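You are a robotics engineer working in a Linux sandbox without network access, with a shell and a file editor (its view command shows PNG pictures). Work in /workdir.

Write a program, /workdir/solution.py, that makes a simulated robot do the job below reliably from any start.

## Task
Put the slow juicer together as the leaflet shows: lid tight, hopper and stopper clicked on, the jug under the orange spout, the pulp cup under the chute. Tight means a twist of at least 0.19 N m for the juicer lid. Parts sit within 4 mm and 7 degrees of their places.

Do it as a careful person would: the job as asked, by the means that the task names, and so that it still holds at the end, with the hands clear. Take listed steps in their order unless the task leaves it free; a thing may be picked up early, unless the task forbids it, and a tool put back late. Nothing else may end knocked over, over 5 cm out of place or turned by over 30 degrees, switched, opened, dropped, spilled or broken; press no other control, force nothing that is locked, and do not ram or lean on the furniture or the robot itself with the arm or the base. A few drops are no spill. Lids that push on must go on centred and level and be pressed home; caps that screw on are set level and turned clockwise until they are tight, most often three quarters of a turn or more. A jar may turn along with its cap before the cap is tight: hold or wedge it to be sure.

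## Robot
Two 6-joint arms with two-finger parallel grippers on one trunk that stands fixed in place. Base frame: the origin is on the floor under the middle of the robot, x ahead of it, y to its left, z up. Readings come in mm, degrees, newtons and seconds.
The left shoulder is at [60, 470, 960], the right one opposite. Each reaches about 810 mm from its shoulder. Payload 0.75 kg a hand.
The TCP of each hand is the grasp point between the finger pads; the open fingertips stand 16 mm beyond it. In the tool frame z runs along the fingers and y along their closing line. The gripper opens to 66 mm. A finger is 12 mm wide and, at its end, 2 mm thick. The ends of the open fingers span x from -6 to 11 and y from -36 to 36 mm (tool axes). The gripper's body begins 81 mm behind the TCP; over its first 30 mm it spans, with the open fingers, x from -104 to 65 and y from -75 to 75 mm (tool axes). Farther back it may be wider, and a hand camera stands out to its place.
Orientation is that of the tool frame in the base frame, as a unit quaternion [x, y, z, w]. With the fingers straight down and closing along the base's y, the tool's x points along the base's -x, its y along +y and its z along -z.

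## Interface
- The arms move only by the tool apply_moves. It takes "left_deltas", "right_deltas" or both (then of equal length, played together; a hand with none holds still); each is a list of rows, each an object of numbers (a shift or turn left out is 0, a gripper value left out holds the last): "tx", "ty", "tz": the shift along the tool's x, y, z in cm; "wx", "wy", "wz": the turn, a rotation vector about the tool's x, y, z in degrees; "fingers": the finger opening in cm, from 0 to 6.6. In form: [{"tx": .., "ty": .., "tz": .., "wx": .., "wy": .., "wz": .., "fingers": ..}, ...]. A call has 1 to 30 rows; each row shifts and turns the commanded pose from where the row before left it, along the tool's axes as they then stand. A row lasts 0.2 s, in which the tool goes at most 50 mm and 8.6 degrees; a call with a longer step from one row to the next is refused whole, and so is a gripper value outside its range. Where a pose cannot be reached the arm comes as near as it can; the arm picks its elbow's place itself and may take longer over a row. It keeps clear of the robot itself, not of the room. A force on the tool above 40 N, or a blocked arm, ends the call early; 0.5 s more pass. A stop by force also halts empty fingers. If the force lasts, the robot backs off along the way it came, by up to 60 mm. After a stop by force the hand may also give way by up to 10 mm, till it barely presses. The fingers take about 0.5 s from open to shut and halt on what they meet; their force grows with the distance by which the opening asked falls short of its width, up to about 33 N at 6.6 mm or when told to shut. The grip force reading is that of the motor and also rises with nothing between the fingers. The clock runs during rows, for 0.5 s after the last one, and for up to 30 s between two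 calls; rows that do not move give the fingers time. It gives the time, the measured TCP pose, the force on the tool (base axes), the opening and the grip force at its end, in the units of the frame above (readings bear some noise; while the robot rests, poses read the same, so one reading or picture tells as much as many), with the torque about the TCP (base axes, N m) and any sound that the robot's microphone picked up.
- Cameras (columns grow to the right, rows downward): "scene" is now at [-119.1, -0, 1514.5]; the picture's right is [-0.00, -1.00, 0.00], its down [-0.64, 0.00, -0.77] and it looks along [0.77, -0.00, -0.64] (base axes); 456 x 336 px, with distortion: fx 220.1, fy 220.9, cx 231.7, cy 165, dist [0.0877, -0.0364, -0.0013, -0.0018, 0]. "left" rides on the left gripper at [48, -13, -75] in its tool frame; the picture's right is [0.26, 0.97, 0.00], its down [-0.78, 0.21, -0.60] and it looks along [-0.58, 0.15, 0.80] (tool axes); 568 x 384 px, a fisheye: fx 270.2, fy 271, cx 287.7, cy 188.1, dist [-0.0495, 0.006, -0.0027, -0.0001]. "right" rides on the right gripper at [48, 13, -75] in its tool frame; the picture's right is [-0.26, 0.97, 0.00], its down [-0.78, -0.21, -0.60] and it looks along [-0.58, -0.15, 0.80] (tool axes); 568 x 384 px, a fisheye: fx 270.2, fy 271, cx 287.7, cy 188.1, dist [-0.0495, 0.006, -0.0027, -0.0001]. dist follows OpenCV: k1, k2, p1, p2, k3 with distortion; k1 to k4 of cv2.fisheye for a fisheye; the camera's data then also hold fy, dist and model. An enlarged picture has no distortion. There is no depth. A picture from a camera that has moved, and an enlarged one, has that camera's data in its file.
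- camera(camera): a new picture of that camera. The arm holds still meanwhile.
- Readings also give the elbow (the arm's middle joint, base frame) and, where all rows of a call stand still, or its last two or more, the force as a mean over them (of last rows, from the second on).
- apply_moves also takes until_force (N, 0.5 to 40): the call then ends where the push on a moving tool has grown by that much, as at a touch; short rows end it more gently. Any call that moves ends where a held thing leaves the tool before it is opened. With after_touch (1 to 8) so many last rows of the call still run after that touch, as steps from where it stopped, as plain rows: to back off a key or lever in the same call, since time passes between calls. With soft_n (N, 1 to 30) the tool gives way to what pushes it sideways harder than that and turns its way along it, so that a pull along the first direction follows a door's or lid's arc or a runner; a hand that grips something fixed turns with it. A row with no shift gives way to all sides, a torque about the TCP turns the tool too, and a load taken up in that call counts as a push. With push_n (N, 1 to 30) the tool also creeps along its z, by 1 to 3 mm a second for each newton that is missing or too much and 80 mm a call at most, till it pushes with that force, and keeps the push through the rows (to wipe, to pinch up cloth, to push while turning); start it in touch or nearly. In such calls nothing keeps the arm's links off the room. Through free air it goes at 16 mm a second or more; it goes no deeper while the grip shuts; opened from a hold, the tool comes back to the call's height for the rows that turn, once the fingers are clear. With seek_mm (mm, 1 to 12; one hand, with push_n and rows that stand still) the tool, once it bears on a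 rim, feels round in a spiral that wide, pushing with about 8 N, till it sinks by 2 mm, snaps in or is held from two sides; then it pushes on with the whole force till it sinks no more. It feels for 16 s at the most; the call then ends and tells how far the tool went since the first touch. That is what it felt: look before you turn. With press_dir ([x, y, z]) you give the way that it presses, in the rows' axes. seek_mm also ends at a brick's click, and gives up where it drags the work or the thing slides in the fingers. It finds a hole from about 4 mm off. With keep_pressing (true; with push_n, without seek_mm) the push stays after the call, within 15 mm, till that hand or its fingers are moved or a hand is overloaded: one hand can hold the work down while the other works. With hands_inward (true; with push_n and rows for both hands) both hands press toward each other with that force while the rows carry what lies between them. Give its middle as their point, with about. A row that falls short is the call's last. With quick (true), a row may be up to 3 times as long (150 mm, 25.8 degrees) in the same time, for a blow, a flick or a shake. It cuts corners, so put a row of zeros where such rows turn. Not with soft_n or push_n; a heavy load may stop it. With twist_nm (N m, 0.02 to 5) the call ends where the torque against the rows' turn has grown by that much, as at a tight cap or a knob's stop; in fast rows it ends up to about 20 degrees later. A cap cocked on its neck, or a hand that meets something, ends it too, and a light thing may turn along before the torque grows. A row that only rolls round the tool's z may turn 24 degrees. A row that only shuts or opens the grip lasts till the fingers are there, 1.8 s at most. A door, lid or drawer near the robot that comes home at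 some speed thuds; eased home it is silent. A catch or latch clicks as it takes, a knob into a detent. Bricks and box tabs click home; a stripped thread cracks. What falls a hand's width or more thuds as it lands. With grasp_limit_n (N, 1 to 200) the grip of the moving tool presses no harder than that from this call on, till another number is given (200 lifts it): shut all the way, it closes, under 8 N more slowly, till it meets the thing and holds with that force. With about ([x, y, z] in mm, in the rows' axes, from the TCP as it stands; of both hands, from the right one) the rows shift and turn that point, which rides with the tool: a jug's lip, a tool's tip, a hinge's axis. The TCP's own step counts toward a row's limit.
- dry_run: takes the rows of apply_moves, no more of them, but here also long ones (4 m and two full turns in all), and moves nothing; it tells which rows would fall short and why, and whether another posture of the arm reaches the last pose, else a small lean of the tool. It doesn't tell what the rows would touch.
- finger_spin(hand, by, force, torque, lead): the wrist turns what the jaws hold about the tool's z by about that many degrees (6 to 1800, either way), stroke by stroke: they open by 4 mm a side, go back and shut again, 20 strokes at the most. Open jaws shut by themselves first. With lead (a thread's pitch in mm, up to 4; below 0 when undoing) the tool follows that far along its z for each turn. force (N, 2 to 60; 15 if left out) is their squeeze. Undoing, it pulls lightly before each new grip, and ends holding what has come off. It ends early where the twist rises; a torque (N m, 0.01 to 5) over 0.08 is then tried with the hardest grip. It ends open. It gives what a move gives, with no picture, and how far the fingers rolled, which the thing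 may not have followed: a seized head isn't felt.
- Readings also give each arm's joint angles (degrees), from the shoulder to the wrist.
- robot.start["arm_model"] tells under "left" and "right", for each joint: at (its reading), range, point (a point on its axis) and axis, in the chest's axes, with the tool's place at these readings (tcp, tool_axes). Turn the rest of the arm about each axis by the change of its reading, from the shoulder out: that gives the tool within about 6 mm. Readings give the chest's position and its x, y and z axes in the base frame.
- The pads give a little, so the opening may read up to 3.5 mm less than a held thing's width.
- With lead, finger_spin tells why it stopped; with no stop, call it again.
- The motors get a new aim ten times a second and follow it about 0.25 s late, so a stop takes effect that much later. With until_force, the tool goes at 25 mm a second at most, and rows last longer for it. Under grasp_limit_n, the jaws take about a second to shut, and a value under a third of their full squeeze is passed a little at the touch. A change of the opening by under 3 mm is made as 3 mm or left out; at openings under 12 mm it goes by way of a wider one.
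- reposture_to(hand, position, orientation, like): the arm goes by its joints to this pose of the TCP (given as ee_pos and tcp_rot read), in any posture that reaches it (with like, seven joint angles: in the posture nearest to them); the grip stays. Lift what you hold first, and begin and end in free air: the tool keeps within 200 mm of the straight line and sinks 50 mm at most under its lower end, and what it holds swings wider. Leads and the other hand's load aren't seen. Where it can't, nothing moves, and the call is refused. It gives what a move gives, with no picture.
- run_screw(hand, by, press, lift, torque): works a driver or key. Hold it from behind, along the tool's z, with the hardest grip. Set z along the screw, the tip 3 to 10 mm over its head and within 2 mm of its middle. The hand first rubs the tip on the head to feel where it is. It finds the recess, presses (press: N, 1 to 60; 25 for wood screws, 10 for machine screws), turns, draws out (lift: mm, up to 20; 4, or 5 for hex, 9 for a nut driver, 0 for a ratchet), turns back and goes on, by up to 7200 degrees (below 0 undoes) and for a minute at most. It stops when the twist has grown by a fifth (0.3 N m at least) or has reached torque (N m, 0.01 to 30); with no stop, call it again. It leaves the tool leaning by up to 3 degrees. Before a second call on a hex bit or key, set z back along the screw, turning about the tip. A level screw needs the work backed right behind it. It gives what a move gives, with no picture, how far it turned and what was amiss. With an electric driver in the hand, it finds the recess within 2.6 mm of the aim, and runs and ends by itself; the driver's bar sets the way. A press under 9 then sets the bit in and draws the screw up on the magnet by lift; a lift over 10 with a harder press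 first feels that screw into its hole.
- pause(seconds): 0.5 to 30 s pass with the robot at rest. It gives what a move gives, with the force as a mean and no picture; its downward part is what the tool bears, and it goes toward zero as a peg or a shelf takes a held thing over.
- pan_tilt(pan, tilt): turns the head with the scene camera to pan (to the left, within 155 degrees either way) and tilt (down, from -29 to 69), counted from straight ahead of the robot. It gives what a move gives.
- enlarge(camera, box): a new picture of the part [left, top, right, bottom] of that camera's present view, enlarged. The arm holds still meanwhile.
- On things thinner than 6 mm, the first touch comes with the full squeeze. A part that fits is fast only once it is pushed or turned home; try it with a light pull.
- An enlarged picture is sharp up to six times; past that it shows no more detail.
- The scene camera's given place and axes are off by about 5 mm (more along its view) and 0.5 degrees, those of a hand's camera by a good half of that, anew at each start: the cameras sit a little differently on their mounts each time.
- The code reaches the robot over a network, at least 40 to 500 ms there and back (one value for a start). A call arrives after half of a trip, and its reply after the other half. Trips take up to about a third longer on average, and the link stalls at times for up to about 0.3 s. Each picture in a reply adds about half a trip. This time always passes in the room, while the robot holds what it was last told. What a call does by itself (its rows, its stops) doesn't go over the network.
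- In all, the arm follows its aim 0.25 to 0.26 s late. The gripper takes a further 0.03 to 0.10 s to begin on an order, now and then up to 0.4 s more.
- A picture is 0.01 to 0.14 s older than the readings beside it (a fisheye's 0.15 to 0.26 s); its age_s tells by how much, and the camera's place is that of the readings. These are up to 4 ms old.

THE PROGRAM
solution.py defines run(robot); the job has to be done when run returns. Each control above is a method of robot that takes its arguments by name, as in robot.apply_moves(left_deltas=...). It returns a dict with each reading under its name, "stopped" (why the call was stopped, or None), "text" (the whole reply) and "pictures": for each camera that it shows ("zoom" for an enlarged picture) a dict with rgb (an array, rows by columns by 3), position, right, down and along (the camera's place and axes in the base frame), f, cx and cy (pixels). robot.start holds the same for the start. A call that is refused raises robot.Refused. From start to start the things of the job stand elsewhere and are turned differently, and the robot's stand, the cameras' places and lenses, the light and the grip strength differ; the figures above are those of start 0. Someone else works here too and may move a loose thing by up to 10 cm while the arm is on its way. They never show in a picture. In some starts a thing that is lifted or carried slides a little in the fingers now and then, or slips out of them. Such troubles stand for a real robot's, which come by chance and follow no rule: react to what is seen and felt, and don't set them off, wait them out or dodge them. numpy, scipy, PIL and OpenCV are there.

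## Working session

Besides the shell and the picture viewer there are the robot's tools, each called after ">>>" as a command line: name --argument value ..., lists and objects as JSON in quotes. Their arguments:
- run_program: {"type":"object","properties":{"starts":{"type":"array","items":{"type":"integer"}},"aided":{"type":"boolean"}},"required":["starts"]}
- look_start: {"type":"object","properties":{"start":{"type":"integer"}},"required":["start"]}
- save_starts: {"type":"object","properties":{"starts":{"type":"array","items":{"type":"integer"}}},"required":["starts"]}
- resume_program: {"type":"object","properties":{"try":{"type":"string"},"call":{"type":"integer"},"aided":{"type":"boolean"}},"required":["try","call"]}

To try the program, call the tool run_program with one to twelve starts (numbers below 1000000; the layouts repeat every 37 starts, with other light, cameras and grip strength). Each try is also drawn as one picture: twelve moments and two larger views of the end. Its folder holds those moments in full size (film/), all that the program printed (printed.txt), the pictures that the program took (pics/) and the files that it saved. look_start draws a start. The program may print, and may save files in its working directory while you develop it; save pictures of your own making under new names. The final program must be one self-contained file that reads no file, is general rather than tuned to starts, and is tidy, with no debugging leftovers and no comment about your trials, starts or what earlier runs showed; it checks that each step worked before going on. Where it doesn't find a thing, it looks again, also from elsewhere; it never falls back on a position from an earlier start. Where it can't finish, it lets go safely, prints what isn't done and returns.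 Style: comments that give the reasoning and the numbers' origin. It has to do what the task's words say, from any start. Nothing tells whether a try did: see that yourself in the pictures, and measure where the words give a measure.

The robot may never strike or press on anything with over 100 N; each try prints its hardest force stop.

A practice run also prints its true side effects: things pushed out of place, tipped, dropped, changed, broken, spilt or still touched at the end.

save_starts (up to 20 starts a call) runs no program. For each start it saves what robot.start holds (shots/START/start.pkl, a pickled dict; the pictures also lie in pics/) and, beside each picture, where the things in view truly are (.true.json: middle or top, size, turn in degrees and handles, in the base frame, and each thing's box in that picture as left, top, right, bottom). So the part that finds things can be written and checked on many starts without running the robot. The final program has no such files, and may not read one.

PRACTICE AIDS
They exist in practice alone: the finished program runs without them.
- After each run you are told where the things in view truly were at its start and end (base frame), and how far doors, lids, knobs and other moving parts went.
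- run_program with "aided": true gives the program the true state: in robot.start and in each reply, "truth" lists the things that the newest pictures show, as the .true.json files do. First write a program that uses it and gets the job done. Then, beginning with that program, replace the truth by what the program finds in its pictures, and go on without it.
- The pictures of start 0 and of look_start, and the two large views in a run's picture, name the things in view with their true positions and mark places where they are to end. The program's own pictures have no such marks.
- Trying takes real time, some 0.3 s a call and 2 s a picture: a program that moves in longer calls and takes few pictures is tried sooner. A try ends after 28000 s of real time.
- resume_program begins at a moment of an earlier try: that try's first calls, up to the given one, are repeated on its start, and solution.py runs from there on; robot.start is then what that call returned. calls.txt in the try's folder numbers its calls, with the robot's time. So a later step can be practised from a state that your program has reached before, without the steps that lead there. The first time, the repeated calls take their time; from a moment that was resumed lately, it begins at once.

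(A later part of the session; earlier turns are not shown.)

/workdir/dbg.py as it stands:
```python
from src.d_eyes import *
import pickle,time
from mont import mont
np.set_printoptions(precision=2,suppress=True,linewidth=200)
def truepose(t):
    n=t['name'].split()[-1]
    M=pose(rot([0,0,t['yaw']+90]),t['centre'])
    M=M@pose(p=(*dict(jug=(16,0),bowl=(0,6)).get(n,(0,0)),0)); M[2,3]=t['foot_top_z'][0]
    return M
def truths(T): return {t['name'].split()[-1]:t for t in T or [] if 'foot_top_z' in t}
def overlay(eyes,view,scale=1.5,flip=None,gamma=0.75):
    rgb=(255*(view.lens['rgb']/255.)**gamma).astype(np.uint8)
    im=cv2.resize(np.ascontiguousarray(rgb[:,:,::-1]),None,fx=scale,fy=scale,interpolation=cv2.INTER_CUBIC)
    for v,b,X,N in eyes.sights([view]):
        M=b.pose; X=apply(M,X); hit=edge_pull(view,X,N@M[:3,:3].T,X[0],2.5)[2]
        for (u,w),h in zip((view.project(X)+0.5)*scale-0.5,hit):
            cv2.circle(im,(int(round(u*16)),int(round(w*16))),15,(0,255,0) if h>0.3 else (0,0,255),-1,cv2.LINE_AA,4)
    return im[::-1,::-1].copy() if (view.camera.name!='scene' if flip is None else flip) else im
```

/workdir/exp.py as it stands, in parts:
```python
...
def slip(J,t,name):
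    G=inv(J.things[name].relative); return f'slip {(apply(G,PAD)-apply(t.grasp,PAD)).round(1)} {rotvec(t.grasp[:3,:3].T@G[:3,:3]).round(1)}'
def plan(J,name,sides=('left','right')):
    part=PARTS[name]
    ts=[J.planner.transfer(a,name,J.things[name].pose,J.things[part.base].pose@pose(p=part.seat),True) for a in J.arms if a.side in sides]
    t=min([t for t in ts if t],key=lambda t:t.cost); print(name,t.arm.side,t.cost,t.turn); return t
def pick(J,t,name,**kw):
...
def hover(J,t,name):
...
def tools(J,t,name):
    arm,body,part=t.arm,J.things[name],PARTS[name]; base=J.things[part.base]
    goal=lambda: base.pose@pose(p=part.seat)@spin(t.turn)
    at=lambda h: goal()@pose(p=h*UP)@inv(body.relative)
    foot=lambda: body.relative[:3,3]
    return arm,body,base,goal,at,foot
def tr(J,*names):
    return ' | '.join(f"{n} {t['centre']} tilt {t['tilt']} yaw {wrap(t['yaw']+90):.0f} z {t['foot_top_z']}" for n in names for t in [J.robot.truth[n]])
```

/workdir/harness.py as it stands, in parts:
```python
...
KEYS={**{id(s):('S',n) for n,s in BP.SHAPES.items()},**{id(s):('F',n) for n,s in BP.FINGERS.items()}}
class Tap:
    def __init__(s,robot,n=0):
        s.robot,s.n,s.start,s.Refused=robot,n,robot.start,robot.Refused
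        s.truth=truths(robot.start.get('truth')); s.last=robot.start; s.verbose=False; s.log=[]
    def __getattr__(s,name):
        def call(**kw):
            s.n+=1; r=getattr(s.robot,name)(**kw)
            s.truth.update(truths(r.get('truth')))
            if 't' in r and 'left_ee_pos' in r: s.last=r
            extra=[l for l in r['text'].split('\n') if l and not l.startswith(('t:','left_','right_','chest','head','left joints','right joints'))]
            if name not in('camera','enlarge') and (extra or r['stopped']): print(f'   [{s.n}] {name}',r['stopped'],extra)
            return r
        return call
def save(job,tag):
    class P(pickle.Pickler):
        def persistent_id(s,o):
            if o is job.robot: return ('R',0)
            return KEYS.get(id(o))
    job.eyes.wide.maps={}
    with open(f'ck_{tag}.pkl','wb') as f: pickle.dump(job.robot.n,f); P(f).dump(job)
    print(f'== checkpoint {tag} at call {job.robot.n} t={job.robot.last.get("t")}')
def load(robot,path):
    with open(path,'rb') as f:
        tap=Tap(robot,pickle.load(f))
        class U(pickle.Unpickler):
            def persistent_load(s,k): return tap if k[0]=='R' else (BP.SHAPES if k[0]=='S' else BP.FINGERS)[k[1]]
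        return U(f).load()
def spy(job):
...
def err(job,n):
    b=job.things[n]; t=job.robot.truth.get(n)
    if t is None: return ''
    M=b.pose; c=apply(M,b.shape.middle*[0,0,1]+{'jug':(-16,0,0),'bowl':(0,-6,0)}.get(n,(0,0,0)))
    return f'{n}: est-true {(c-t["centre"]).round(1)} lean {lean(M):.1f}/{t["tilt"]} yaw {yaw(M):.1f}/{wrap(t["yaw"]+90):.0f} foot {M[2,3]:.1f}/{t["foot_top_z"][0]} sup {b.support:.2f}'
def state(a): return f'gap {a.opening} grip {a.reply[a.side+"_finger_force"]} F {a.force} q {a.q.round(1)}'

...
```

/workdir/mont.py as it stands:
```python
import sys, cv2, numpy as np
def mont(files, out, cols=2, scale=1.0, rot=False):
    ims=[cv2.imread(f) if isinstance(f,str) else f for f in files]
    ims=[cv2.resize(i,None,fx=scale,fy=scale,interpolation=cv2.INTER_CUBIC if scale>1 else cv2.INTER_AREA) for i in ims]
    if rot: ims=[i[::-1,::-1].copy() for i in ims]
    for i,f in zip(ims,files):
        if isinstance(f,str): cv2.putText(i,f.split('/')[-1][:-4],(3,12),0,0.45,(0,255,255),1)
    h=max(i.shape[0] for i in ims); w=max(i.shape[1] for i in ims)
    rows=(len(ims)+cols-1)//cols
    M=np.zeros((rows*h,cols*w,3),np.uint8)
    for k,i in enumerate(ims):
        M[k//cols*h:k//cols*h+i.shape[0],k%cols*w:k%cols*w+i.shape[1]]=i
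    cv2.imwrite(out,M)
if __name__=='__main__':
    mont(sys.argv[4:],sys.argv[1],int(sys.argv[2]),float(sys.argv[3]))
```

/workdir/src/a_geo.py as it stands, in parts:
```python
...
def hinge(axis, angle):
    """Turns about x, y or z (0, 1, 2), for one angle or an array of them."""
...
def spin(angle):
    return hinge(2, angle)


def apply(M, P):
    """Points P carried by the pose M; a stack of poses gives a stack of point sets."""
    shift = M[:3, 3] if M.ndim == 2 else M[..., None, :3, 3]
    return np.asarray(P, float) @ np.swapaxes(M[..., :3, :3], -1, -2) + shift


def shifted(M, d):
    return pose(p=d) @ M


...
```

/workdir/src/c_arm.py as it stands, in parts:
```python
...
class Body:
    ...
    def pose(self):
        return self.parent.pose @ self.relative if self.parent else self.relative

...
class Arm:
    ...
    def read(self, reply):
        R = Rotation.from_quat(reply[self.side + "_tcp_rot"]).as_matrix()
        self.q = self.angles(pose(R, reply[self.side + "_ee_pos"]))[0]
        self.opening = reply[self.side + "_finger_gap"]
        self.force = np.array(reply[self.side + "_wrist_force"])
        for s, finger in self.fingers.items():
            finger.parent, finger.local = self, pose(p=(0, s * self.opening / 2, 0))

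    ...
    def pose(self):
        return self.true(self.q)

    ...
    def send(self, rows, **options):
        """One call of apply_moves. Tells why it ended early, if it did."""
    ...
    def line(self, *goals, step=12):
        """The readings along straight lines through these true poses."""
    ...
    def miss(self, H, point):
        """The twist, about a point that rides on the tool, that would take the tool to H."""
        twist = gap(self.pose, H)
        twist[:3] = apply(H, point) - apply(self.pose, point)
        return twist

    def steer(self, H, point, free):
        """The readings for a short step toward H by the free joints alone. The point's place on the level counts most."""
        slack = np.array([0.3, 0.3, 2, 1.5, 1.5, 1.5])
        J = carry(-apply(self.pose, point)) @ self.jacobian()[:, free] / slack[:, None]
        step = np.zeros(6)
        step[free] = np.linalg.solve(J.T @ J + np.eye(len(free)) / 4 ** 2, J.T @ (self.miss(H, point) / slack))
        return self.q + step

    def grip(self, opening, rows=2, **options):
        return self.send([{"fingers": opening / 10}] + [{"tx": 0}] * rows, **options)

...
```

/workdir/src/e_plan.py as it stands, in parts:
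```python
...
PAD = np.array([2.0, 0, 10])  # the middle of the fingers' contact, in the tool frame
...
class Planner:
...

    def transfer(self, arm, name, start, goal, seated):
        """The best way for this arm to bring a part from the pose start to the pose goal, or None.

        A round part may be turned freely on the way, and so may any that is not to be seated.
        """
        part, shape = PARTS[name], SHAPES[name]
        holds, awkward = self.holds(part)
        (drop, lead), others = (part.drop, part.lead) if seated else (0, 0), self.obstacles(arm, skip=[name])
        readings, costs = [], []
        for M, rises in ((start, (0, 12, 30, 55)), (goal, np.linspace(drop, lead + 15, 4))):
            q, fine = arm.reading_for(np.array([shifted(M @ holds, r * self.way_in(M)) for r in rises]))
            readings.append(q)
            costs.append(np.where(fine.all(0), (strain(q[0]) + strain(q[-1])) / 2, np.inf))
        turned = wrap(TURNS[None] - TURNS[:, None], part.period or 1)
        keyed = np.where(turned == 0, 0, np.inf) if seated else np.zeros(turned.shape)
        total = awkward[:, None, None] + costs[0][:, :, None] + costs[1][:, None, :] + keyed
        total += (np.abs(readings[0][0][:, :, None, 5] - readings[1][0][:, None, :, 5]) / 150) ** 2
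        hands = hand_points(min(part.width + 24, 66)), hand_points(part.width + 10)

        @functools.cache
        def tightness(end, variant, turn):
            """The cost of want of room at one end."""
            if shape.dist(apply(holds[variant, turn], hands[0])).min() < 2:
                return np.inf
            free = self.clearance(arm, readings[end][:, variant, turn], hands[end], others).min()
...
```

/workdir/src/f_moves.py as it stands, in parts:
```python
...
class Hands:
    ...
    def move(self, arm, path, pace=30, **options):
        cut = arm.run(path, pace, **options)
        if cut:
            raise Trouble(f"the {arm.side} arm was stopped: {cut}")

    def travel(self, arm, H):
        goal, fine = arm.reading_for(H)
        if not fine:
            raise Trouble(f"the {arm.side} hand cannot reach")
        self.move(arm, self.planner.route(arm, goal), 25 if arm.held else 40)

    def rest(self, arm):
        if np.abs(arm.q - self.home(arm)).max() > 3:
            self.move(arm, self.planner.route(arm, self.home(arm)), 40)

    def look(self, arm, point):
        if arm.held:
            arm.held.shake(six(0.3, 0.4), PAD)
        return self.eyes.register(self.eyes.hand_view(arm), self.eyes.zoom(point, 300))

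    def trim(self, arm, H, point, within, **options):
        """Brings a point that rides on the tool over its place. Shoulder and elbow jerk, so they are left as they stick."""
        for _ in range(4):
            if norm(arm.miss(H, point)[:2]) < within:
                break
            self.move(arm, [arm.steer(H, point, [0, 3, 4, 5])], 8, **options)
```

>>> resume_program --try "009_start1" --call 114 --aided true

```text
start 1: the program ran to its end; ended at 235 s after 52 calls; force stops 0; side effects: none; picture: runs/011_start1/film.png
truly, at the start (base frame, mm): juice jug middle [420.0, -268.0, 803.0], turned -113.0 degrees; froth sieve middle [424.0, -51.0, 772.0], turned 87.0 degrees; pulp cup middle [391.0, 450.0, 807.0], turned -90.0 degrees; juicer bowl middle [604.0, 119.0, 796.0], turned -90.0 degrees; wiper cage middle [604.0, 315.0, 788.0], turned -90.0 degrees; juicer strainer middle [604.0, 455.0, 791.0], turned -90.0 degrees; juicer auger middle [486.0, 490.0, 794.0], turned 32.0 degrees; juicer pusher middle [402.0, 366.0, 807.0], turned 73.0 degrees; spout stopper middle [376.0, 533.0, 759.0], turned 28.0 degrees; juicer lid middle [604.0, -95.0, 794.0], turned -90.0 degrees; juicer hopper middle [569.0, -258.0, 782.0], turned 144.0 degrees; juicer motor middle [421.0, 120.0, 838.0], turned -90.0 degrees; long bamboo board middle [506.0, 120.0, 751.0], turned -90.0 degrees
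truly, at the end (base frame, mm): juice jug middle [420.0, -268.0, 803.0], turned -113.0 degrees; froth sieve middle [424.0, -51.0, 772.0], turned 87.0 degrees; pulp cup middle [452.0, 428.0, 807.0], turned -100.0 degrees; juicer bowl middle [421.0, 114.0, 921.0], turned -91.0 degrees; wiper cage middle [604.0, 315.0, 788.0], turned -90.0 degrees; juicer strainer middle [604.0, 455.0, 791.0], turned -90.0 degrees; juicer auger middle [486.0, 490.0, 794.0], turned 32.0 degrees; juicer pusher middle [402.0, 366.0, 807.0], turned 73.0 degrees; spout stopper middle [420.0, 16.0, 907.0], turned 31.0 degrees; juicer lid middle [604.0, -95.0, 794.0], turned -90.0 degrees; juicer hopper middle [569.0, -258.0, 782.0], turned 144.0 degrees; juicer motor middle [421.0, 120.0, 838.0], turned -90.0 degrees; long bamboo board middle [506.0, 120.0, 751.0], turned -90.0 degrees; juicer leaflet middle [812.0, 160.0, 878.0], turned -90.0 degrees
lip [ 3.7 -2.3 -1.2] [ 1.8 -1.5 -0.6] [ 1.46 -3.04  7.62 -0.86 -0.51 -0.21]
   trimmed 138 [-1.32 -1.9   3.42  1.34 -1.24  0.57]
   140 stopper: est-true [ 0.2 -0.4 -0. ] lean 1.9/3 yaw 119.1/121 foot 909.0/908.0 sup 0.81 slip [ 3.8 -2.2 -1.2] [ 1.8 -1.5 -0.6] [-1.29 -1.88  3.03  1.39 -1.28  0.55]
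   trimmed 144 [-0.34 -1.59  2.11  0.82 -0.92  0.47]
== checkpoint hover at call 144 t=211.0
   down 8 [-0.88 -2.47 -2.91 -0.24 -0.55  0.37] [-5.2  7.7  4. ]
   147 slip [ 3.8 -2.2 -1.2] [ 1.7 -1.6 -0.6] stopper [422.0, 16.0, 917.0] tilt 1 yaw 122 z [903.0, 931.0] | bowl [422.0, 112.0, 922.0] tilt 1 yaw 0 z [881.0, 964.0] | motor [421.0, 120.0, 838.0] tilt 0 yaw 0 z [757.0, 919.0]
   down 4 [-1.43 -1.54 -5.77 -0.28 -0.44  0.31] [-2.6  4.3  6.1]
   150 slip [ 3.7 -2.2 -1.2] [ 1.7 -1.7 -0.5] stopper [422.0, 16.0, 917.0] tilt 1 yaw 122 z [903.0, 931.0] | bowl [422.0, 112.0, 922.0] tilt 2 yaw 0 z [880.0, 965.0] | motor [421.0, 120.0, 838.0] tilt 0 yaw 0 z [757.0, 919.0]
   down 0 [-0.06 -0.8  -2.54 -1.02 -1.04  0.37] [-10.   10.5   1.2]
   153 slip [ 3.7 -2.2 -1.3] [ 1.7 -1.7 -0.6] stopper [421.0, 15.0, 909.0] tilt 1 yaw 122 z [895.0, 923.0] | bowl [421.0, 113.0, 921.0] tilt 0 yaw 0 z [882.0, 960.0] | motor [421.0, 120.0, 838.0] tilt 0 yaw 0 z [757.0, 919.0]
   down -3 [ 0.63 -0.67 -5.01 -1.12 -0.96  0.43] [ 0.6 -0.2  9. ]
   156 slip [ 3.7 -2.2 -1.5] [ 1.7 -1.7 -0.5] stopper [421.0, 14.0, 909.0] tilt 1 yaw 122 z [894.0, 923.0] | bowl [421.0, 113.0, 921.0] tilt 0 yaw 0 z [882.0, 960.0] | motor [421.0, 120.0, 838.0] tilt 0 yaw 0 z [757.0, 919.0]
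   down -6 [ 0.47 -0.22 -8.08 -0.96 -0.95  0.47] [ 3.3 -2.7 13. ]
   159 slip [ 3.6 -2.2 -1.5] [ 1.6 -1.8 -0.5] stopper [421.0, 14.0, 909.0] tilt 1 yaw 122 z [894.0, 923.0] | bowl [421.0, 113.0, 921.0] tilt 0 yaw 0 z [882.0, 960.0] | motor [421.0, 120.0, 838.0] tilt 0 yaw 0 z [757.0, 919.0]
   down -9 [  0.2    0.01 -11.01  -1.12  -0.88   0.47] [ 2.2 -0.6 15.6]
   162 slip [ 3.6 -2.2 -1.5] [ 1.6 -1.8 -0.5] stopper [421.0, 14.0, 908.0] tilt 1 yaw 122 z [894.0, 923.0] | bowl [421.0, 113.0, 921.0] tilt 0 yaw 0 z [882.0, 960.0] | motor [421.0, 120.0, 838.0] tilt 0 yaw 0 z [757.0, 919.0]
   166 stopper: est-true [ 0.1 -2.   0.3] lean 1.1/0 yaw 119.7/121 foot 893.3/893.0 sup 0.87 [-0.63  0.87  0.19  0.95  0.25  0.01] stopper [420.0, 16.0, 907.0] tilt 0 yaw 121 z [893.0, 921.0] | bowl [421.0, 114.0, 921.0] tilt 0 yaw -1 z [882.0, 960.0] | motor [421.0, 120.0, 838.0] tilt 0 yaw 0 z [757.0, 919.0]
== checkpoint end at call 166 t=234.8
```

```bash
cd /workdir && cat runs/011_start1/printed.txt | cut -c1-250 | head -14; cat runs/011_start1/calls.txt | tail -60 | cut -c1-120 | head -8; ls runs/011_start1; python3 mont.py tmp/a.png 1 1.0 runs/011_start1/v0140.jpg runs/011_start1/v0162.jpg
```

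```text
stopper left 2.645199033282083 120
   118 stopper: est-true [-1.1  0.9 -0.3] lean 0.2/0 yaw 118.0/118 foot 744.7/745.0 sup 0.41
   miss [-1.58  1.65  1.05  0.39  0.16 -0.23]
   121 stopper: est-true [-1.2  0.8 -0.2] lean 0.2/0 yaw 118.0/118 foot 744.8/745.0 sup 0.34
   miss [ 0.03  1.11 -0.44  0.13  0.04 -0.25]
   trimmed [0.62 0.09 0.23 0.16 0.2  0.03]
   shut gap 21.6 grip 33.1 F [1.5 0.5 2.4] q [ 20.9  36.8 106.9 -23.6  51.5 135.4]
   128 stopper: est-true [-5.  -0.6  0.6] lean 3.3/3 yaw 118.7/121 foot 793.6/792.0 sup 0.52 slip [ 2.5 -0.9 -2.3] [ 2.5 -2.2 -0.7] gap 21.6 grip 33.2 F [-1.6 -1.4 -6.9] q [ 21.1  29.9 106.2 -21.2  58.5 131. ]
   131 stopper: est-true [-0.  -1.2  0.6] lean 0.2/1 yaw 119.5/122 foot 928.6/928.0 sup 0.87 slip [ 3.7 -2.4 -1.2] [ 1.8 -1.5 -0.6]
   miss [ 1.85 -3.4   7.98 -0.93 -0.54 -0.08]
   134 stopper: est-true [-0.7 -0.8  0.4] lean 1.1/0 yaw 119.9/122 foot 904.4/904.0 sup 0.82 slip [ 3.7 -2.3 -1.2] [ 1.8 -1.5 -0.6] [ 1.46 -3.04  7.62 -0.86 -0.51 -0.21]
   trimmed 138 [-1.32 -1.9   3.42  1.34 -1.24  0.57]
   140 stopper: est-true [ 0.2 -0.4 -0. ] lean 1.9/3 yaw 119.1/121 foot 909.0/908.0 sup 0.81 slip [ 3.8 -2.2 -1.2] [ 1.8 -1.5 -0.6] [-1.29 -1.88  3.03  1.39 -1.28  0.55]
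   trimmed 144 [-0.34 -1.59  2.11  0.82 -0.92  0.47]
107 157.3 s camera
108 157.7 s enlarge
109 160.9 s apply_moves
110 161.1 s camera
111 161.4 s enlarge
112 164.4 s apply_moves
113 164.6 s camera
114 164.9 s enlarge
calls.txt
ck_end.pkl
ck_hover.pkl
film
film.png
pics
printed.txt
runs.txt
solution.py
v0118.jpg
v0121.jpg
v0128.jpg
v0131.jpg
v0134.jpg
v0140.jpg
v0147.jpg
v0150.jpg
v0153.jpg
v0156.jpg
v0159.jpg
v0162.jpg
v0166.jpg
```

View /workdir/tmp/a.png

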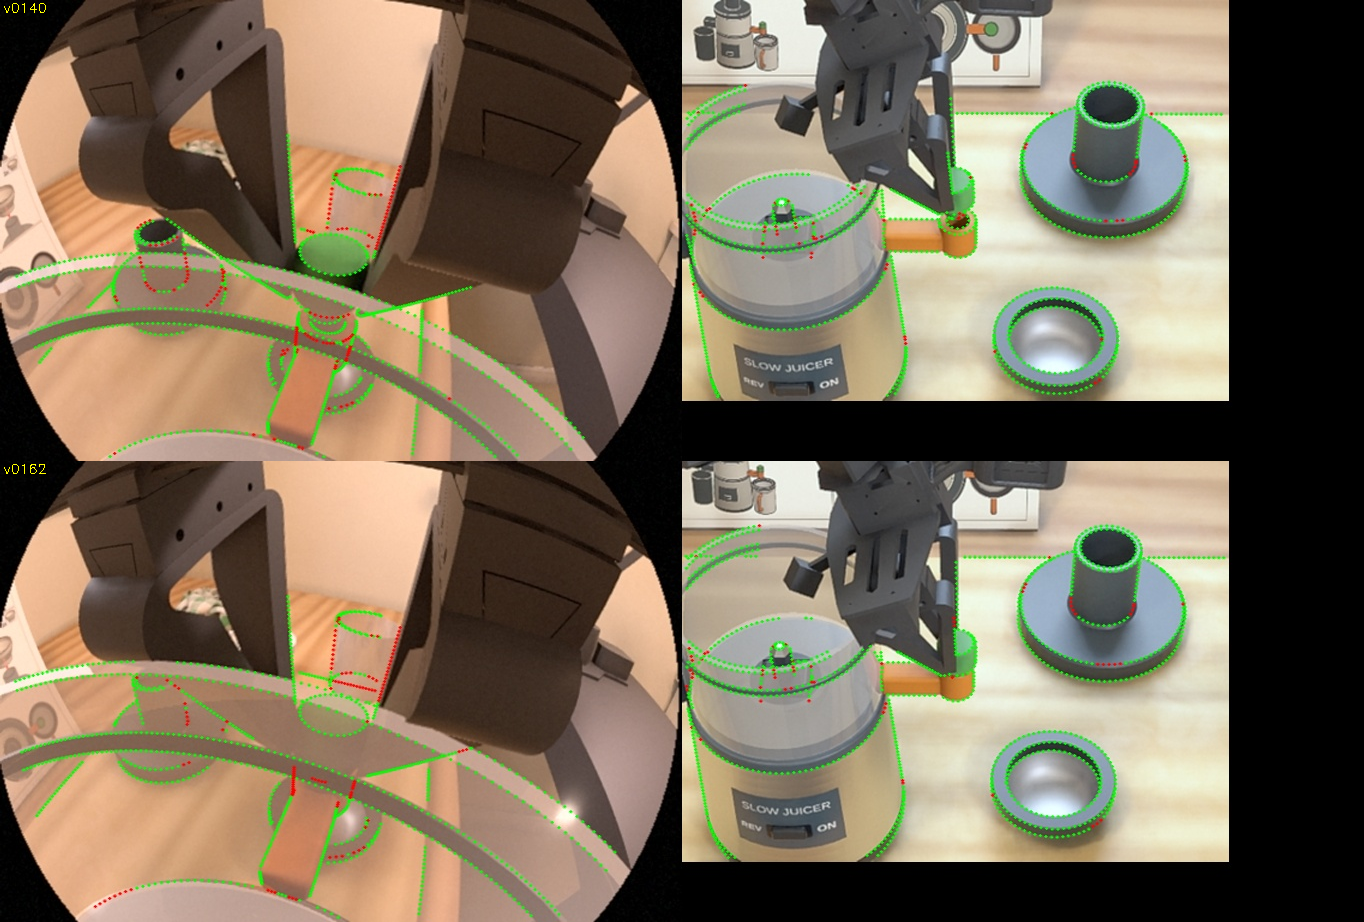

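```bash
cd /workdir && cat >> exp.py <<'E'
TIP=np.array([3.6,0,16.])
def finger_at(arm,p,pitch,turn=0):
    az=np.degrees(np.arctan2(*(p-arm.shoulder)[1::-1]))+turn
    return pose(p=p)@spin(az)@hinge(1,180-pitch)@pose(p=-TIP)
def down(arm): return [float(v) for v in -arm.pose[2,:3]]
E
cat > solution.py <<'E'
import sys; sys.path.insert(0,'/workdir')
from exp import *
def run(robot):
    J=load(robot,'/workdir/runs/011_start1/ck_end.pkl'); spy(J)
    L,R=J.arms; J.rest(L); S=J.things['stopper']
    R.grip(0,3)
    at=lambda h: finger_at(R,apply(S.pose,(0,0,28+h)),20)
    J.travel(R,at(30)); J.look(R,S.pose[:3,3]); J.move(R,R.line(at(6)),10); J.look(R,S.pose[:3,3]); J.trim(R,at(6),TIP,.5)
    print(R.miss(at(6),TIP)); save(J,'over')
    for f in (3,6,10,15,22):
        R.send([{'tx':0}]*6,push_n=f,press_dir=down(R),keep_pressing=True)
        print(f,R.miss(at(0),TIP),state(R),R.reply['t'])
        J.look(R,S.pose[:3,3]); print('  ',J.robot.n,tr(J,'stopper','bowl','motor'))
    print(R.reply['text'])
    J.move(R,R.line(shifted(R.pose,40*UP)),10)
    J.look(R,S.pose[:3,3]); print('  ',J.robot.n,tr(J,'stopper','bowl','motor'))
E
```

```text
(no output)
```

>>> resume_program --try "011_start1" --call 166 --aided true

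```text
start 1: the program ran to its end; ended at 283 s after 30 calls; force stops 0; side effects: ju stopper is still touched; ju bowl does not stay where it was left; picture: runs/012_start1/film.png
truly, at the start (base frame, mm): juice jug middle [420.0, -268.0, 803.0], turned -113.0 degrees; froth sieve middle [424.0, -51.0, 772.0], turned 87.0 degrees; pulp cup middle [391.0, 450.0, 807.0], turned -90.0 degrees; juicer bowl middle [604.0, 119.0, 796.0], turned -90.0 degrees; wiper cage middle [604.0, 315.0, 788.0], turned -90.0 degrees; juicer strainer middle [604.0, 455.0, 791.0], turned -90.0 degrees; juicer auger middle [486.0, 490.0, 794.0], turned 32.0 degrees; juicer pusher middle [402.0, 366.0, 807.0], turned 73.0 degrees; spout stopper middle [376.0, 533.0, 759.0], turned 28.0 degrees; juicer lid middle [604.0, -95.0, 794.0], turned -90.0 degrees; juicer hopper middle [569.0, -258.0, 782.0], turned 144.0 degrees; juicer motor middle [421.0, 120.0, 838.0], turned -90.0 degrees; long bamboo board middle [506.0, 120.0, 751.0], turned -90.0 degrees
truly, at the end (base frame, mm): juice jug middle [420.0, -268.0, 803.0], turned -113.0 degrees; froth sieve middle [424.0, -51.0, 772.0], turned 87.0 degrees; pulp cup middle [452.0, 428.0, 807.0], turned -100.0 degrees; juicer bowl middle [410.0, 104.0, 937.0], turned -79.0 degrees; wiper cage middle [604.0, 315.0, 788.0], turned -90.0 degrees; juicer strainer middle [604.0, 455.0, 791.0], turned -90.0 degrees; juicer auger middle [486.0, 490.0, 794.0], turned 32.0 degrees; juicer pusher middle [402.0, 366.0, 807.0], turned 73.0 degrees; spout stopper middle [430.0, 16.0, 896.0], turned -4.0 degrees; juicer lid middle [604.0, -95.0, 794.0], turned -90.0 degrees; juicer hopper middle [569.0, -258.0,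 782.0], turned 144.0 degrees; juicer motor middle [421.0, 120.0, 838.0], turned -90.0 degrees; long bamboo board middle [506.0, 120.0, 751.0], turned -90.0 degrees; juicer leaflet middle [812.0, 160.0, 878.0], turned -90.0 degrees
 [421.0, 14.0, 903.0] tilt 5 yaw 95 z [888.0, 918.0] | bowl [420.0, 111.0, 926.0] tilt 5 yaw 0 z [876.0, 975.0] | motor [421.0, 120.0, 838.0] tilt 0 yaw 0 z [757.0, 919.0]
6 [-2.39  1.94  7.88  0.15  0.69  0.16] gap 0.0 grip 24.7 F [8.1 8.9 8. ] q [54.4 48.7 49.6 -1.4 59.5  3.3] 267.3
   184 stopper [422.0, 13.0, 900.0] tilt 9 yaw 90 z [884.0, 916.0] | bowl [421.0, 108.0, 929.0] tilt 9 yaw 1 z [872.0, 986.0] | motor [421.0, 120.0, 838.0] tilt 0 yaw 0 z [757.0, 919.0]
10 [-5.58  2.05 16.76 -0.4   1.61  0.24] gap 0.0 grip 24.6 F [ 4.2  0.4 10.2] q [54.2 48.7 51.6 -1.8 56.5  3.5] 271.1
   187 stopper [427.0, 15.0, 892.0] tilt 21 yaw 87 z [874.0, 910.0] | bowl [411.0, 101.0, 939.0] tilt 21 yaw 9 z [858.0, 1019.0] | motor [421.0, 120.0, 838.0] tilt 0 yaw 0 z [757.0, 919.0]
15 [-11.8    3.97  26.15  -0.92   2.17   0.92] gap 0.0 grip 24.7 F [ 1.8 -7.1 17.3] q [53.7 49.1 53.  -2.  54.   3.8] 275.0
   190 stopper [432.0, 15.0, 885.0] tilt 29 yaw 90 z [866.0, 903.0] | bowl [413.0, 92.0, 945.0] tilt 30 yaw 12 z [853.0, 1038.0] | motor [421.0, 120.0, 838.0] tilt 0 yaw 0 z [757.0, 919.0]
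22 [-16.52   3.65  26.66  -2.05   3.05   1.58] gap 0.0 grip 24.4 F [ 4.4 -5.2 24.7] q [53.4 48.8 54.  -2.2 51.8  4.3] 278.9
   193 stopper [436.0, 16.0, 884.0] tilt 31 yaw 91 z [865.0, 903.0] | bowl [414.0, 91.0, 946.0] tilt 31 yaw 15 z [853.0, 1039.0] | motor [421.0, 120.0, 838.0] tilt 0 yaw 0 z [757.0, 919.0]
t: 278.9
left_ee_pos: [249.7, 562.9, 1079.7]
left_tcp_rot: [-0.002, 0.996, -0.004, 0.093]
left_wrist_force: [1.8, 0.9, 0.5]
left_mean force: [1.23, 0.88, 0.43]
left_torque: [-0.02, 0.0, 0.0]
left_finger_gap: 35.6
left_finger_force: 0.1
left_joint angles: [-31.8, -34.0, 0.0, 117.5, 6.0, 87.7, -31.3]
left_elbow: [-41.0, 408.0, 1242.0]
right_ee_pos: [427.6, 14.9, 914.9]
right_tcp_rot: [-0.413, 0.884, 0.091, 0.201]
right_wrist_force: [4.4, -5.2, 24.7]
right_mean force: [4.94, -5.23, 22.59]
right_still pressing with: 22
right_torque: [0.22, 0.69, 0.1]
right_finger_gap: 0.0
right_finger_force: 24.4
right_joint angles: [53.4, 37.6, 0.0, 65.1, -2.1, 51.9, 4.1]
right_elbow: [197.1, -285.1, 1161.1]
right joints allow a turn about the tool's z of: [170.0, -180.0]
chest position: [-0.3, -0.4, 960.2]
chest axes: [[1.0, 0.0, 0.0004], [0.0, 1.0, 0.0005], [-0.0004, -0.0005, 1.0]]
head pan, tilt: [0.0, 55.0]
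   196 stopper [430.0, 16.0, 896.0] tilt 21 yaw 86 z [877.0, 914.0] | bowl [410.0, 104.0, 937.0] tilt 19 yaw 11 z [858.0, 1015.0] | motor [421.0, 120.0, 838.0] tilt 0 yaw 0 z [757.0, 919.0]
```

```bash
cd /workdir && cat runs/012_start1/printed.txt | cut -c1-350
```

```text
[ 0.57 -0.94  6.78  0.3   0.28 -0.16]
== checkpoint over at call 178 t=261.4
3 [-0.25  1.31  5.47  0.22  0.11 -0.08] gap 0.0 grip 24.7 F [7.6 8.8 6.9] q [54.5 48.8 48.8 -0.9 60.7  2.9] 263.3
   181 stopper [421.0, 14.0, 903.0] tilt 5 yaw 95 z [888.0, 918.0] | bowl [420.0, 111.0, 926.0] tilt 5 yaw 0 z [876.0, 975.0] | motor [421.0, 120.0, 838.0] tilt 0 yaw 0 z [757.0, 919.0]
6 [-2.39  1.94  7.88  0.15  0.69  0.16] gap 0.0 grip 24.7 F [8.1 8.9 8. ] q [54.4 48.7 49.6 -1.4 59.5  3.3] 267.3
   184 stopper [422.0, 13.0, 900.0] tilt 9 yaw 90 z [884.0, 916.0] | bowl [421.0, 108.0, 929.0] tilt 9 yaw 1 z [872.0, 986.0] | motor [421.0, 120.0, 838.0] tilt 0 yaw 0 z [757.0, 919.0]
10 [-5.58  2.05 16.76 -0.4   1.61  0.24] gap 0.0 grip 24.6 F [ 4.2  0.4 10.2] q [54.2 48.7 51.6 -1.8 56.5  3.5] 271.1
   187 stopper [427.0, 15.0, 892.0] tilt 21 yaw 87 z [874.0, 910.0] | bowl [411.0, 101.0, 939.0] tilt 21 yaw 9 z [858.0, 1019.0] | motor [421.0, 120.0, 838.0] tilt 0 yaw 0 z [757.0, 919.0]
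15 [-11.8    3.97  26.15  -0.92   2.17   0.92] gap 0.0 grip 24.7 F [ 1.8 -7.1 17.3] q [53.7 49.1 53.  -2.  54.   3.8] 275.0
   190 stopper [432.0, 15.0, 885.0] tilt 29 yaw 90 z [866.0, 903.0] | bowl [413.0, 92.0, 945.0] tilt 30 yaw 12 z [853.0, 1038.0] | motor [421.0, 120.0, 838.0] tilt 0 yaw 0 z [757.0, 919.0]
22 [-16.52   3.65  26.66  -2.05   3.05   1.58] gap 0.0 grip 24.4 F [ 4.4 -5.2 24.7] q [53.4 48.8 54.  -2.2 51.8  4.3] 278.9
   193 stopper [436.0, 16.0, 884.0] tilt 31 yaw 91 z [865.0, 903.0] | bowl [414.0, 91.0, 946.0] tilt 31 yaw 15 z [853.0, 1039.0] | motor [421.0, 120.0, 838.0] tilt 0 yaw 0 z [757.0, 919.0]
t: 278.9
left_ee_pos: [249.7, 562.9, 1079.7]
left_tcp_rot: [-0.002, 0.996, -0.004, 0.093]
left_wrist_force: [1.8, 0.9, 0.5]
left_mean force: [1.23, 0.88, 0.43]
left_torque: [-0.02, 0.0, 0.0]
left_finger_gap: 35.6
left_finger_force: 0.1
left_joint angles: [-31.8, -34.0, 0.0, 117.5, 6.0, 87.7, -31.3]
left_elbow: [-41.0, 408.0, 1242.0]
right_ee_pos: [427.6, 14.9, 914.9]
right_tcp_rot: [-0.413, 0.884, 0.091, 0.201]
right_wrist_force: [4.4, -5.2, 24.7]
right_mean force: [4.94, -5.23, 22.59]
right_still pressing with: 22
right_torque: [0.22, 0.69, 0.1]
right_finger_gap: 0.0
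right_finger_force: 24.4
right_joint angles: [53.4, 37.6, 0.0, 65.1, -2.1, 51.9, 4.1]
right_elbow: [197.1, -285.1, 1161.1]
right joints allow a turn about the tool's z of: [170.0, -180.0]
chest position: [-0.3, -0.4, 960.2]
chest axes: [[1.0, 0.0, 0.0004], [0.0, 1.0, 0.0005], [-0.0004, -0.0005, 1.0]]
head pan, tilt: [0.0, 55.0]
   196 stopper [430.0, 16.0, 896.0] tilt 21 yaw 86 z [877.0, 914.0] | bowl [410.0, 104.0, 937.0] tilt 19 yaw 11 z [858.0, 1015.0] | motor [421.0, 120.0, 838.0] tilt 0 yaw 0 z [757.0, 919.0]
```

```bash
cd /workdir && python3 - <<'E'
s=open('src/e_plan.py').read()
s=s.replace("def transfer(self, arm, name, start, goal, seated):","def transfer(self, arm, name, start, goal, seated, wish=None):")
s=s.replace("        total += (np.abs(readings[0]","        if wish:\n            total += wish(holds)[:, :, None]\n        total += (np.abs(readings[0]")
open('src/e_plan.py','w').write(s)
s=open('harness.py').read()
s=s.replace("""            extra=[l for l in r['text'].split('\\n') if l and not l.startswith(('t:','left_','right_','chest','head','left joints','right joints'))]""",
"""            extra=[l for l in r['text'].split('\\n') if l and not l.startswith(STD)]""")
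s=s.replace("class Tap:","STD=('t:','chest','head','left joints','right joints')+tuple(h+'_'+k for h in('left','right') for k in('ee_pos','tcp_rot','wrist_force','mean force','torque','finger_gap','finger_force','joint angles','elbow'))\nclass Tap:")
open('harness.py','w').write(s)
E
cat >> exp.py <<'E'
def steady(J,arm,name,wish):
    body,part=J.things[name],PARTS[name]
    t=J.planner.transfer(arm,name,body.pose,body.pose,False,wish); print('steady',t.cost,apply(t.grasp,PAD))
    at=lambda h: shifted(body.pose@t.grasp,h*UP)
    arm.grip(part.width+24); J.travel(arm,at(45))
    for h in (18,0):
        J.look(arm,apply(body.pose,body.shape.middle)); print('  ',J.robot.n,err(J,name))
        J.move(arm,arm.line(at(h)),12); print('   miss',arm.miss(at(h),PAD))
    J.trim(arm,at(0),PAD,0.5); print('   trimmed',arm.miss(at(0),PAD))
    arm.grip(0,4); print('   shut',state(arm))
E
cat > solution.py <<'E'
import sys; sys.path.insert(0,'/workdir')
from exp import *
def run(robot):
    J=load(robot,'/workdir/runs/012_start1/ck_over.pkl'); spy(J)
    L,R=J.arms; S=J.things['stopper']
    steady(J,L,'bowl',lambda H: np.where(apply(H,PAD[None])[...,0,1]>45,0,np.inf))
    at=lambda h: finger_at(R,apply(S.pose,(0,0,28+h)),20)
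    J.look(R,S.pose[:3,3]); J.trim(R,at(6),TIP,.5);print('  ',J.robot.n,tr(J,'stopper','bowl','motor'))
    print(R.miss(at(6),TIP)); save(J,'over')
    for f in (3,6,10,15,22,30):
        R.send([{'tx':0}]*6,push_n=f,press_dir=down(R),keep_pressing=True)
        print(f,R.miss(at(0),TIP),state(R),R.reply['t'],R.reply['left_wrist_force'])
        J.look(R,S.pose[:3,3]); print('  ',J.robot.n,tr(J,'stopper','bowl','motor'))
    q=R.q.copy(); R.send([{'tx':0}]*2); print(R.q-q,state(R))
    J.move(R,R.line(shifted(R.pose,40*UP)),10); print(R.miss(at(0),TIP))
    L.grip(20,3)
    J.look(R,S.pose[:3,3]); print('  ',J.robot.n,tr(J,'stopper','bowl','motor'))
E
```

```text
(no output)
```

>>> resume_program --try "012_start1" --call 178 --aided true

```text
start 1: the program ran to its end; ended at 316 s after 40 calls; force stops 0; side effects: none; picture: runs/013_start1/film.png
truly, at the start (base frame, mm): juice jug middle [420.0, -268.0, 803.0], turned -113.0 degrees; froth sieve middle [424.0, -51.0, 772.0], turned 87.0 degrees; pulp cup middle [391.0, 450.0, 807.0], turned -90.0 degrees; juicer bowl middle [604.0, 119.0, 796.0], turned -90.0 degrees; wiper cage middle [604.0, 315.0, 788.0], turned -90.0 degrees; juicer strainer middle [604.0, 455.0, 791.0], turned -90.0 degrees; juicer auger middle [486.0, 490.0, 794.0], turned 32.0 degrees; juicer pusher middle [402.0, 366.0, 807.0], turned 73.0 degrees; spout stopper middle [376.0, 533.0, 759.0], turned 28.0 degrees; juicer lid middle [604.0, -95.0, 794.0], turned -90.0 degrees; juicer hopper middle [569.0, -258.0, 782.0], turned 144.0 degrees; juicer motor middle [421.0, 120.0, 838.0], turned -90.0 degrees; long bamboo board middle [506.0, 120.0, 751.0], turned -90.0 degrees
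truly, at the end (base frame, mm): juice jug middle [420.0, -267.0, 803.0], turned -113.0 degrees; froth sieve middle [424.0, -51.0, 772.0], turned 87.0 degrees; pulp cup middle [452.0, 428.0, 807.0], turned -100.0 degrees; juicer bowl middle [421.0, 114.0, 921.0], turned -92.0 degrees; wiper cage middle [604.0, 315.0, 788.0], turned -90.0 degrees; juicer strainer middle [604.0, 455.0, 791.0], turned -90.0 degrees; juicer auger middle [486.0, 490.0, 794.0], turned 32.0 degrees; juicer pusher middle [402.0, 366.0, 807.0], turned 73.0 degrees; spout stopper middle [418.0, 16.0, 906.0], turned 2.0 degrees; juicer lid middle [604.0, -95.0, 794.0], turned -90.0 degrees; juicer hopper middle [569.0, -258.0, 782.0], turned 144.0 degrees; juicer motor middle [421.0, 120.0, 838.0], turned -90.0 degrees; long bamboo board middle [506.0, 120.0, 751.0], turned -90.0 degrees; juicer leaflet middle [812.0, 160.0, 878.0], turned -90.0 degrees
 48.5 49.  -1.2 58.8  3.3] 287.5 [-1.7, 1.2, 1.8]
   198 stopper [418.0, 16.0, 907.0] tilt 1 yaw 95 z [893.0, 921.0] | bowl [421.0, 114.0, 921.0] tilt 0 yaw -2 z [882.0, 960.0] | motor [421.0, 120.0, 838.0] tilt 0 yaw 0 z [757.0, 919.0]
   [199] apply_moves None ['right_still pressing with: 6']
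6 [-2.57 -4.89  0.38 -1.47  1.64 -0.28] gap 0.0 grip 25.3 F [ 6.2  7.8 12.7] q [54.8 48.3 49.3 -1.3 58.3  3.3] 291.8 [-2.1, 1.0, 2.1]
   201 stopper [418.0, 16.0, 907.0] tilt 1 yaw 95 z [893.0, 921.0] | bowl [421.0, 114.0, 921.0] tilt 0 yaw -2 z [882.0, 960.0] | motor [421.0, 120.0, 838.0] tilt 0 yaw 0 z [757.0, 919.0]
   [202] apply_moves None ['right_still pressing with: 10']
10 [-3.   -5.39  0.67 -1.75  1.9  -0.4 ] gap 0.0 grip 24.0 F [ 4.7  8.5 15.3] q [54.8 48.2 49.7 -1.2 57.7  3.3] 295.6 [-0.9, 0.9, 2.4]
   204 stopper [419.0, 16.0, 907.0] tilt 3 yaw 94 z [892.0, 922.0] | bowl [421.0, 114.0, 921.0] tilt 0 yaw -2 z [882.0, 960.0] | motor [421.0, 120.0, 838.0] tilt 0 yaw 0 z [757.0, 919.0]
   [205] apply_moves None ['right_still pressing with: 15']
15 [-3.97 -6.78  0.66 -2.52  2.51 -0.45] gap 0.0 grip 24.5 F [ 4.1  5.9 17.5] q [54.8 47.9 50.6 -1.2 56.1  3.3] 299.3 [-1.1, 1.3, 2.6]
   207 stopper [419.0, 16.0, 907.0] tilt 5 yaw 93 z [891.0, 922.0] | bowl [421.0, 114.0, 921.0] tilt 0 yaw -2 z [882.0, 960.0] | motor [421.0, 120.0, 838.0] tilt 0 yaw 0 z [757.0, 919.0]
   [208] apply_moves None ['right_still pressing with: 22', 'heard: snap']
22 [-5.61 -8.73  1.1  -3.4   3.39 -0.34] gap 0.0 grip 24.3 F [ 1.9  2.5 24.1] q [54.8 47.5 51.6 -1.5 54.2  3.6] 303.4 [-1.8, 1.5, 2.8]
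   210 stopper [419.0, 16.0, 907.0] tilt 5 yaw 93 z [891.0, 922.0] | bowl [421.0, 114.0, 921.0] tilt 0 yaw -1 z [882.0, 960.0] | motor [421.0, 120.0, 838.0] tilt 0 yaw 0 z [757.0, 919.0]
   [211] apply_moves None ['right_still pressing with: 30']
30 [ -8.1  -11.38   1.48  -4.59   4.28  -0.47] gap 0.0 grip 24.1 F [ 0.9 -0.7 32.9] q [54.7 47.3 52.6 -1.5 52.   3.5] 307.5 [-1.3, 1.8, 4.4]
   213 stopper [419.0, 16.0, 906.0] tilt 5 yaw 93 z [891.0, 922.0] | bowl [421.0, 114.0, 921.0] tilt 0 yaw -1 z [882.0, 961.0] | motor [421.0, 120.0, 838.0] tilt 0 yaw 0 z [757.0, 919.0]
[-0.03 -0.1   0.28  0.   -0.43 -0.03] gap 0.0 grip 24.1 F [-0.1 -2.  33.2] q [54.7 47.2 52.9 -1.5 51.5  3.4]
[-1.63 -7.42 -4.48 -2.35  2.45 -0.61]
   218 stopper [418.0, 16.0, 906.0] tilt 0 yaw 92 z [892.0, 920.0] | bowl [421.0, 114.0, 921.0] tilt 0 yaw -2 z [882.0, 960.0] | motor [421.0, 120.0, 838.0] tilt 0 yaw 0 z [757.0, 919.0]
```

```bash
cd /workdir && cat runs/013_start1/printed.txt | cut -c1-350 | head -24
```

```text
steady 0.014331541432003062 [29.15 50.49 69.  ]
   182 bowl: est-true [ 0.  -1.5  0.9] lean 0.1/0 yaw -0.3/-1 foot 882.9/882.0 sup 0.77
   miss [ 0.3   3.09 -1.92 -0.02  0.12  0.79]
   185 bowl: est-true [ 0.1 -1.5  0.9] lean 0.1/0 yaw -0.3/-1 foot 882.9/882.0 sup 0.76
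   miss [ 1.69  1.01 -1.1   0.11  0.16  0.3 ]
   trimmed [ 0.12 -0.29  0.49  0.02  0.37 -0.2 ]
   shut gap 3.2 grip 33.0 F [-2.4  1.7  0.5] q [-38.7  29.   76.8   6.2  58.6  -7.9]
   195 stopper [418.0, 16.0, 907.0] tilt 0 yaw 96 z [893.0, 922.0] | bowl [421.0, 114.0, 921.0] tilt 0 yaw -2 z [882.0, 960.0] | motor [421.0, 120.0, 838.0] tilt 0 yaw 0 z [757.0, 919.0]
[ 0.71 -0.35  3.27 -0.05  0.39 -0.15]
== checkpoint over at call 195 t=285.6
   [196] apply_moves None ['right_still pressing with: 3']
3 [-2.06 -3.85  0.11 -1.14  1.31 -0.12] gap 0.0 grip 24.0 F [ 6.3  9.1 12. ] q [54.8 48.5 49.  -1.2 58.8  3.3] 287.5 [-1.7, 1.2, 1.8]
   198 stopper [418.0, 16.0, 907.0] tilt 1 yaw 95 z [893.0, 921.0] | bowl [421.0, 114.0, 921.0] tilt 0 yaw -2 z [882.0, 960.0] | motor [421.0, 120.0, 838.0] tilt 0 yaw 0 z [757.0, 919.0]
   [199] apply_moves None ['right_still pressing with: 6']
6 [-2.57 -4.89  0.38 -1.47  1.64 -0.28] gap 0.0 grip 25.3 F [ 6.2  7.8 12.7] q [54.8 48.3 49.3 -1.3 58.3  3.3] 291.8 [-2.1, 1.0, 2.1]
   201 stopper [418.0, 16.0, 907.0] tilt 1 yaw 95 z [893.0, 921.0] | bowl [421.0, 114.0, 921.0] tilt 0 yaw -2 z [882.0, 960.0] | motor [421.0, 120.0, 838.0] tilt 0 yaw 0 z [757.0, 919.0]
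   [202] apply_moves None ['right_still pressing with: 10']
10 [-3.   -5.39  0.67 -1.75  1.9  -0.4 ] gap 0.0 grip 24.0 F [ 4.7  8.5 15.3] q [54.8 48.2 49.7 -1.2 57.7  3.3] 295.6 [-0.9, 0.9, 2.4]
   204 stopper [419.0, 16.0, 907.0] tilt 3 yaw 94 z [892.0, 922.0] | bowl [421.0, 114.0, 921.0] tilt 0 yaw -2 z [882.0, 960.0] | motor [421.0, 120.0, 838.0] tilt 0 yaw 0 z [757.0, 919.0]
   [205] apply_moves None ['right_still pressing with: 15']
15 [-3.97 -6.78  0.66 -2.52  2.51 -0.45] gap 0.0 grip 24.5 F [ 4.1  5.9 17.5] q [54.8 47.9 50.6 -1.2 56.1  3.3] 299.3 [-1.1, 1.3, 2.6]
   207 stopper [419.0, 16.0, 907.0] tilt 5 yaw 93 z [891.0, 922.0] | bowl [421.0, 114.0, 921.0] tilt 0 yaw -2 z [882.0, 960.0] | motor [421.0, 120.0, 838.0] tilt 0 yaw 0 z [757.0, 919.0]
   [208] apply_moves None ['right_still pressing with: 22', 'heard: snap']
22 [-5.61 -8.73  1.1  -3.4   3.39 -0.34] gap 0.0 grip 24.3 F [ 1.9  2.5 24.1] q [54.8 47.5 51.6 -1.5 54.2  3.6] 303.4 [-1.8, 1.5, 2.8]
```

```bash
cd /workdir && cat >> harness.py <<'E'
def watch_sends():
    import src.c_arm as CA
    if hasattr(CA.Arm,'plainsend'): return
    CA.Arm.plainsend=CA.Arm.send
    def send(self,rows,**k):
        out=self.plainsend(rows,**k)
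        with open('sends.txt','a') as f: print(self.robot.n,int(self.side=='left'),int(self.held is not None),len(rows),*np.r_[self.aim,self.q,self.force,self.reply[self.side+'_torque']].round(3),file=f)
        return out
    CA.Arm.send=send
watch_sends()
E
cat > solution.py <<'E'
import sys; sys.path.insert(0,'/workdir')
from exp import *
def run(robot):
    J=load(robot,'/workdir/runs/009_start1/ck_end.pkl'); spy(J)
    J.things['cup'].put(pose(p=(445,412,757)),six(1,.2))
    name='lid'; t=plan(J,name); pick(J,t,name); hover(J,t,name); J.t=t; save(J,'hover')
    arm,body,base,goal,at,foot=tools(J,t,name)
    for h in (15,8,3,0):
        J.move(arm,[arm.steer(at(h),foot(),[0,1,3,4,5])],4,touching=True); print('   down',h,arm.miss(at(h),foot()),arm.force)
        J.look(arm,body.pose[:3,3]); print('  ',J.robot.n,slip(J,t,name),gap(goal(),body.pose),tr(J,'lid','bowl','motor'))
    save(J,'set')
    arm.grip(66,3); arm.held=None; body.put(body.pose,six(2,2))
    J.move(arm,arm.line(shifted(arm.pose,50*UP)),15)
    J.look(arm,body.pose[:3,3]); print('  ',J.robot.n,err(J,name),gap(goal(),body.pose),tr(J,'lid','bowl','motor'))
    save(J,'end')
E
```

```text
(no output)
```

>>> resume_program --try "009_start1" --call 300 --aided true

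```text
start 1: the program crashed; ended at 411 s after 0 calls; force stops 0; side effects: none; picture: runs/014_start1/film.png
truly, at the start (base frame, mm): juice jug middle [420.0, -268.0, 803.0], turned -113.0 degrees; froth sieve middle [424.0, -51.0, 772.0], turned 87.0 degrees; pulp cup middle [391.0, 450.0, 807.0], turned -90.0 degrees; juicer bowl middle [604.0, 119.0, 796.0], turned -90.0 degrees; wiper cage middle [604.0, 315.0, 788.0], turned -90.0 degrees; juicer strainer middle [604.0, 455.0, 791.0], turned -90.0 degrees; juicer auger middle [486.0, 490.0, 794.0], turned 32.0 degrees; juicer pusher middle [402.0, 366.0, 807.0], turned 73.0 degrees; spout stopper middle [376.0, 533.0, 759.0], turned 28.0 degrees; juicer lid middle [604.0, -95.0, 794.0], turned -90.0 degrees; juicer hopper middle [569.0, -258.0, 782.0], turned 144.0 degrees; juicer motor middle [421.0, 120.0, 838.0], turned -90.0 degrees; long bamboo board middle [506.0, 120.0, 751.0], turned -90.0 degrees
truly, at the end (base frame, mm): juice jug middle [420.0, -268.0, 803.0], turned -113.0 degrees; froth sieve middle [424.0, -51.0, 772.0], turned 87.0 degrees; pulp cup middle [445.0, 412.0, 807.0], turned -100.0 degrees; juicer bowl middle [422.0, 114.0, 921.0], turned -91.0 degrees; wiper cage middle [422.0, 121.0, 921.0], turned -91.0 degrees; juicer strainer middle [420.0, 119.0, 924.0], turned -146.0 degrees; juicer auger middle [422.0, 120.0, 929.0], turned -30.0 degrees; juicer pusher middle [402.0, 366.0, 807.0], turned 73.0 degrees; spout stopper middle [376.0, 533.0, 759.0], turned 28.0 degrees; juicer lid middle [604.0, -95.0, 794.0], turned -90.0 degrees; juicer hopper middle [569.0, -258.0, 782.0], turned 144.0 degrees; juicer motor middle [421.0, 120.0, 838.0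], turned -90.0 degrees; long bamboo board middle [506.0, 120.0, 751.0], turned -90.0 degrees; juicer leaflet middle [812.0, 160.0, 878.0], turned -90.0 degrees
Traceback (most recent call last):
  File "solution.py", line 6, in run
    name='lid'; t=plan(J,name); pick(J,t,name); hover(J,t,name); J.t=t; save(J,'hover')
                  ~~~~^^^^^^^^
  File "/workdir/exp.py", line 8, in plan
    t=min([t for t in ts if t],key=lambda t:t.cost); print(name,t.arm.side,t.cost,t.turn); return t
ValueError: min() iterable argument is empty
```

```bash
cd /workdir && cat runs/014_start1/printed.txt | cut -c1-350 | head -17
```

```text
Traceback (most recent call last):
  File "solution.py", line 6, in run
    name='lid'; t=plan(J,name); pick(J,t,name); hover(J,t,name); J.t=t; save(J,'hover')
                  ~~~~^^^^^^^^
  File "/workdir/exp.py", line 8, in plan
    t=min([t for t in ts if t],key=lambda t:t.cost); print(name,t.arm.side,t.cost,t.turn); return t
ValueError: min() iterable argument is empty
```

```bash
cd /workdir && sed -i "s/    name='lid'; t=plan/    J.rest(J.arms[0]); name='lid'; t=plan/" solution.py
```

```text
(no output)
```

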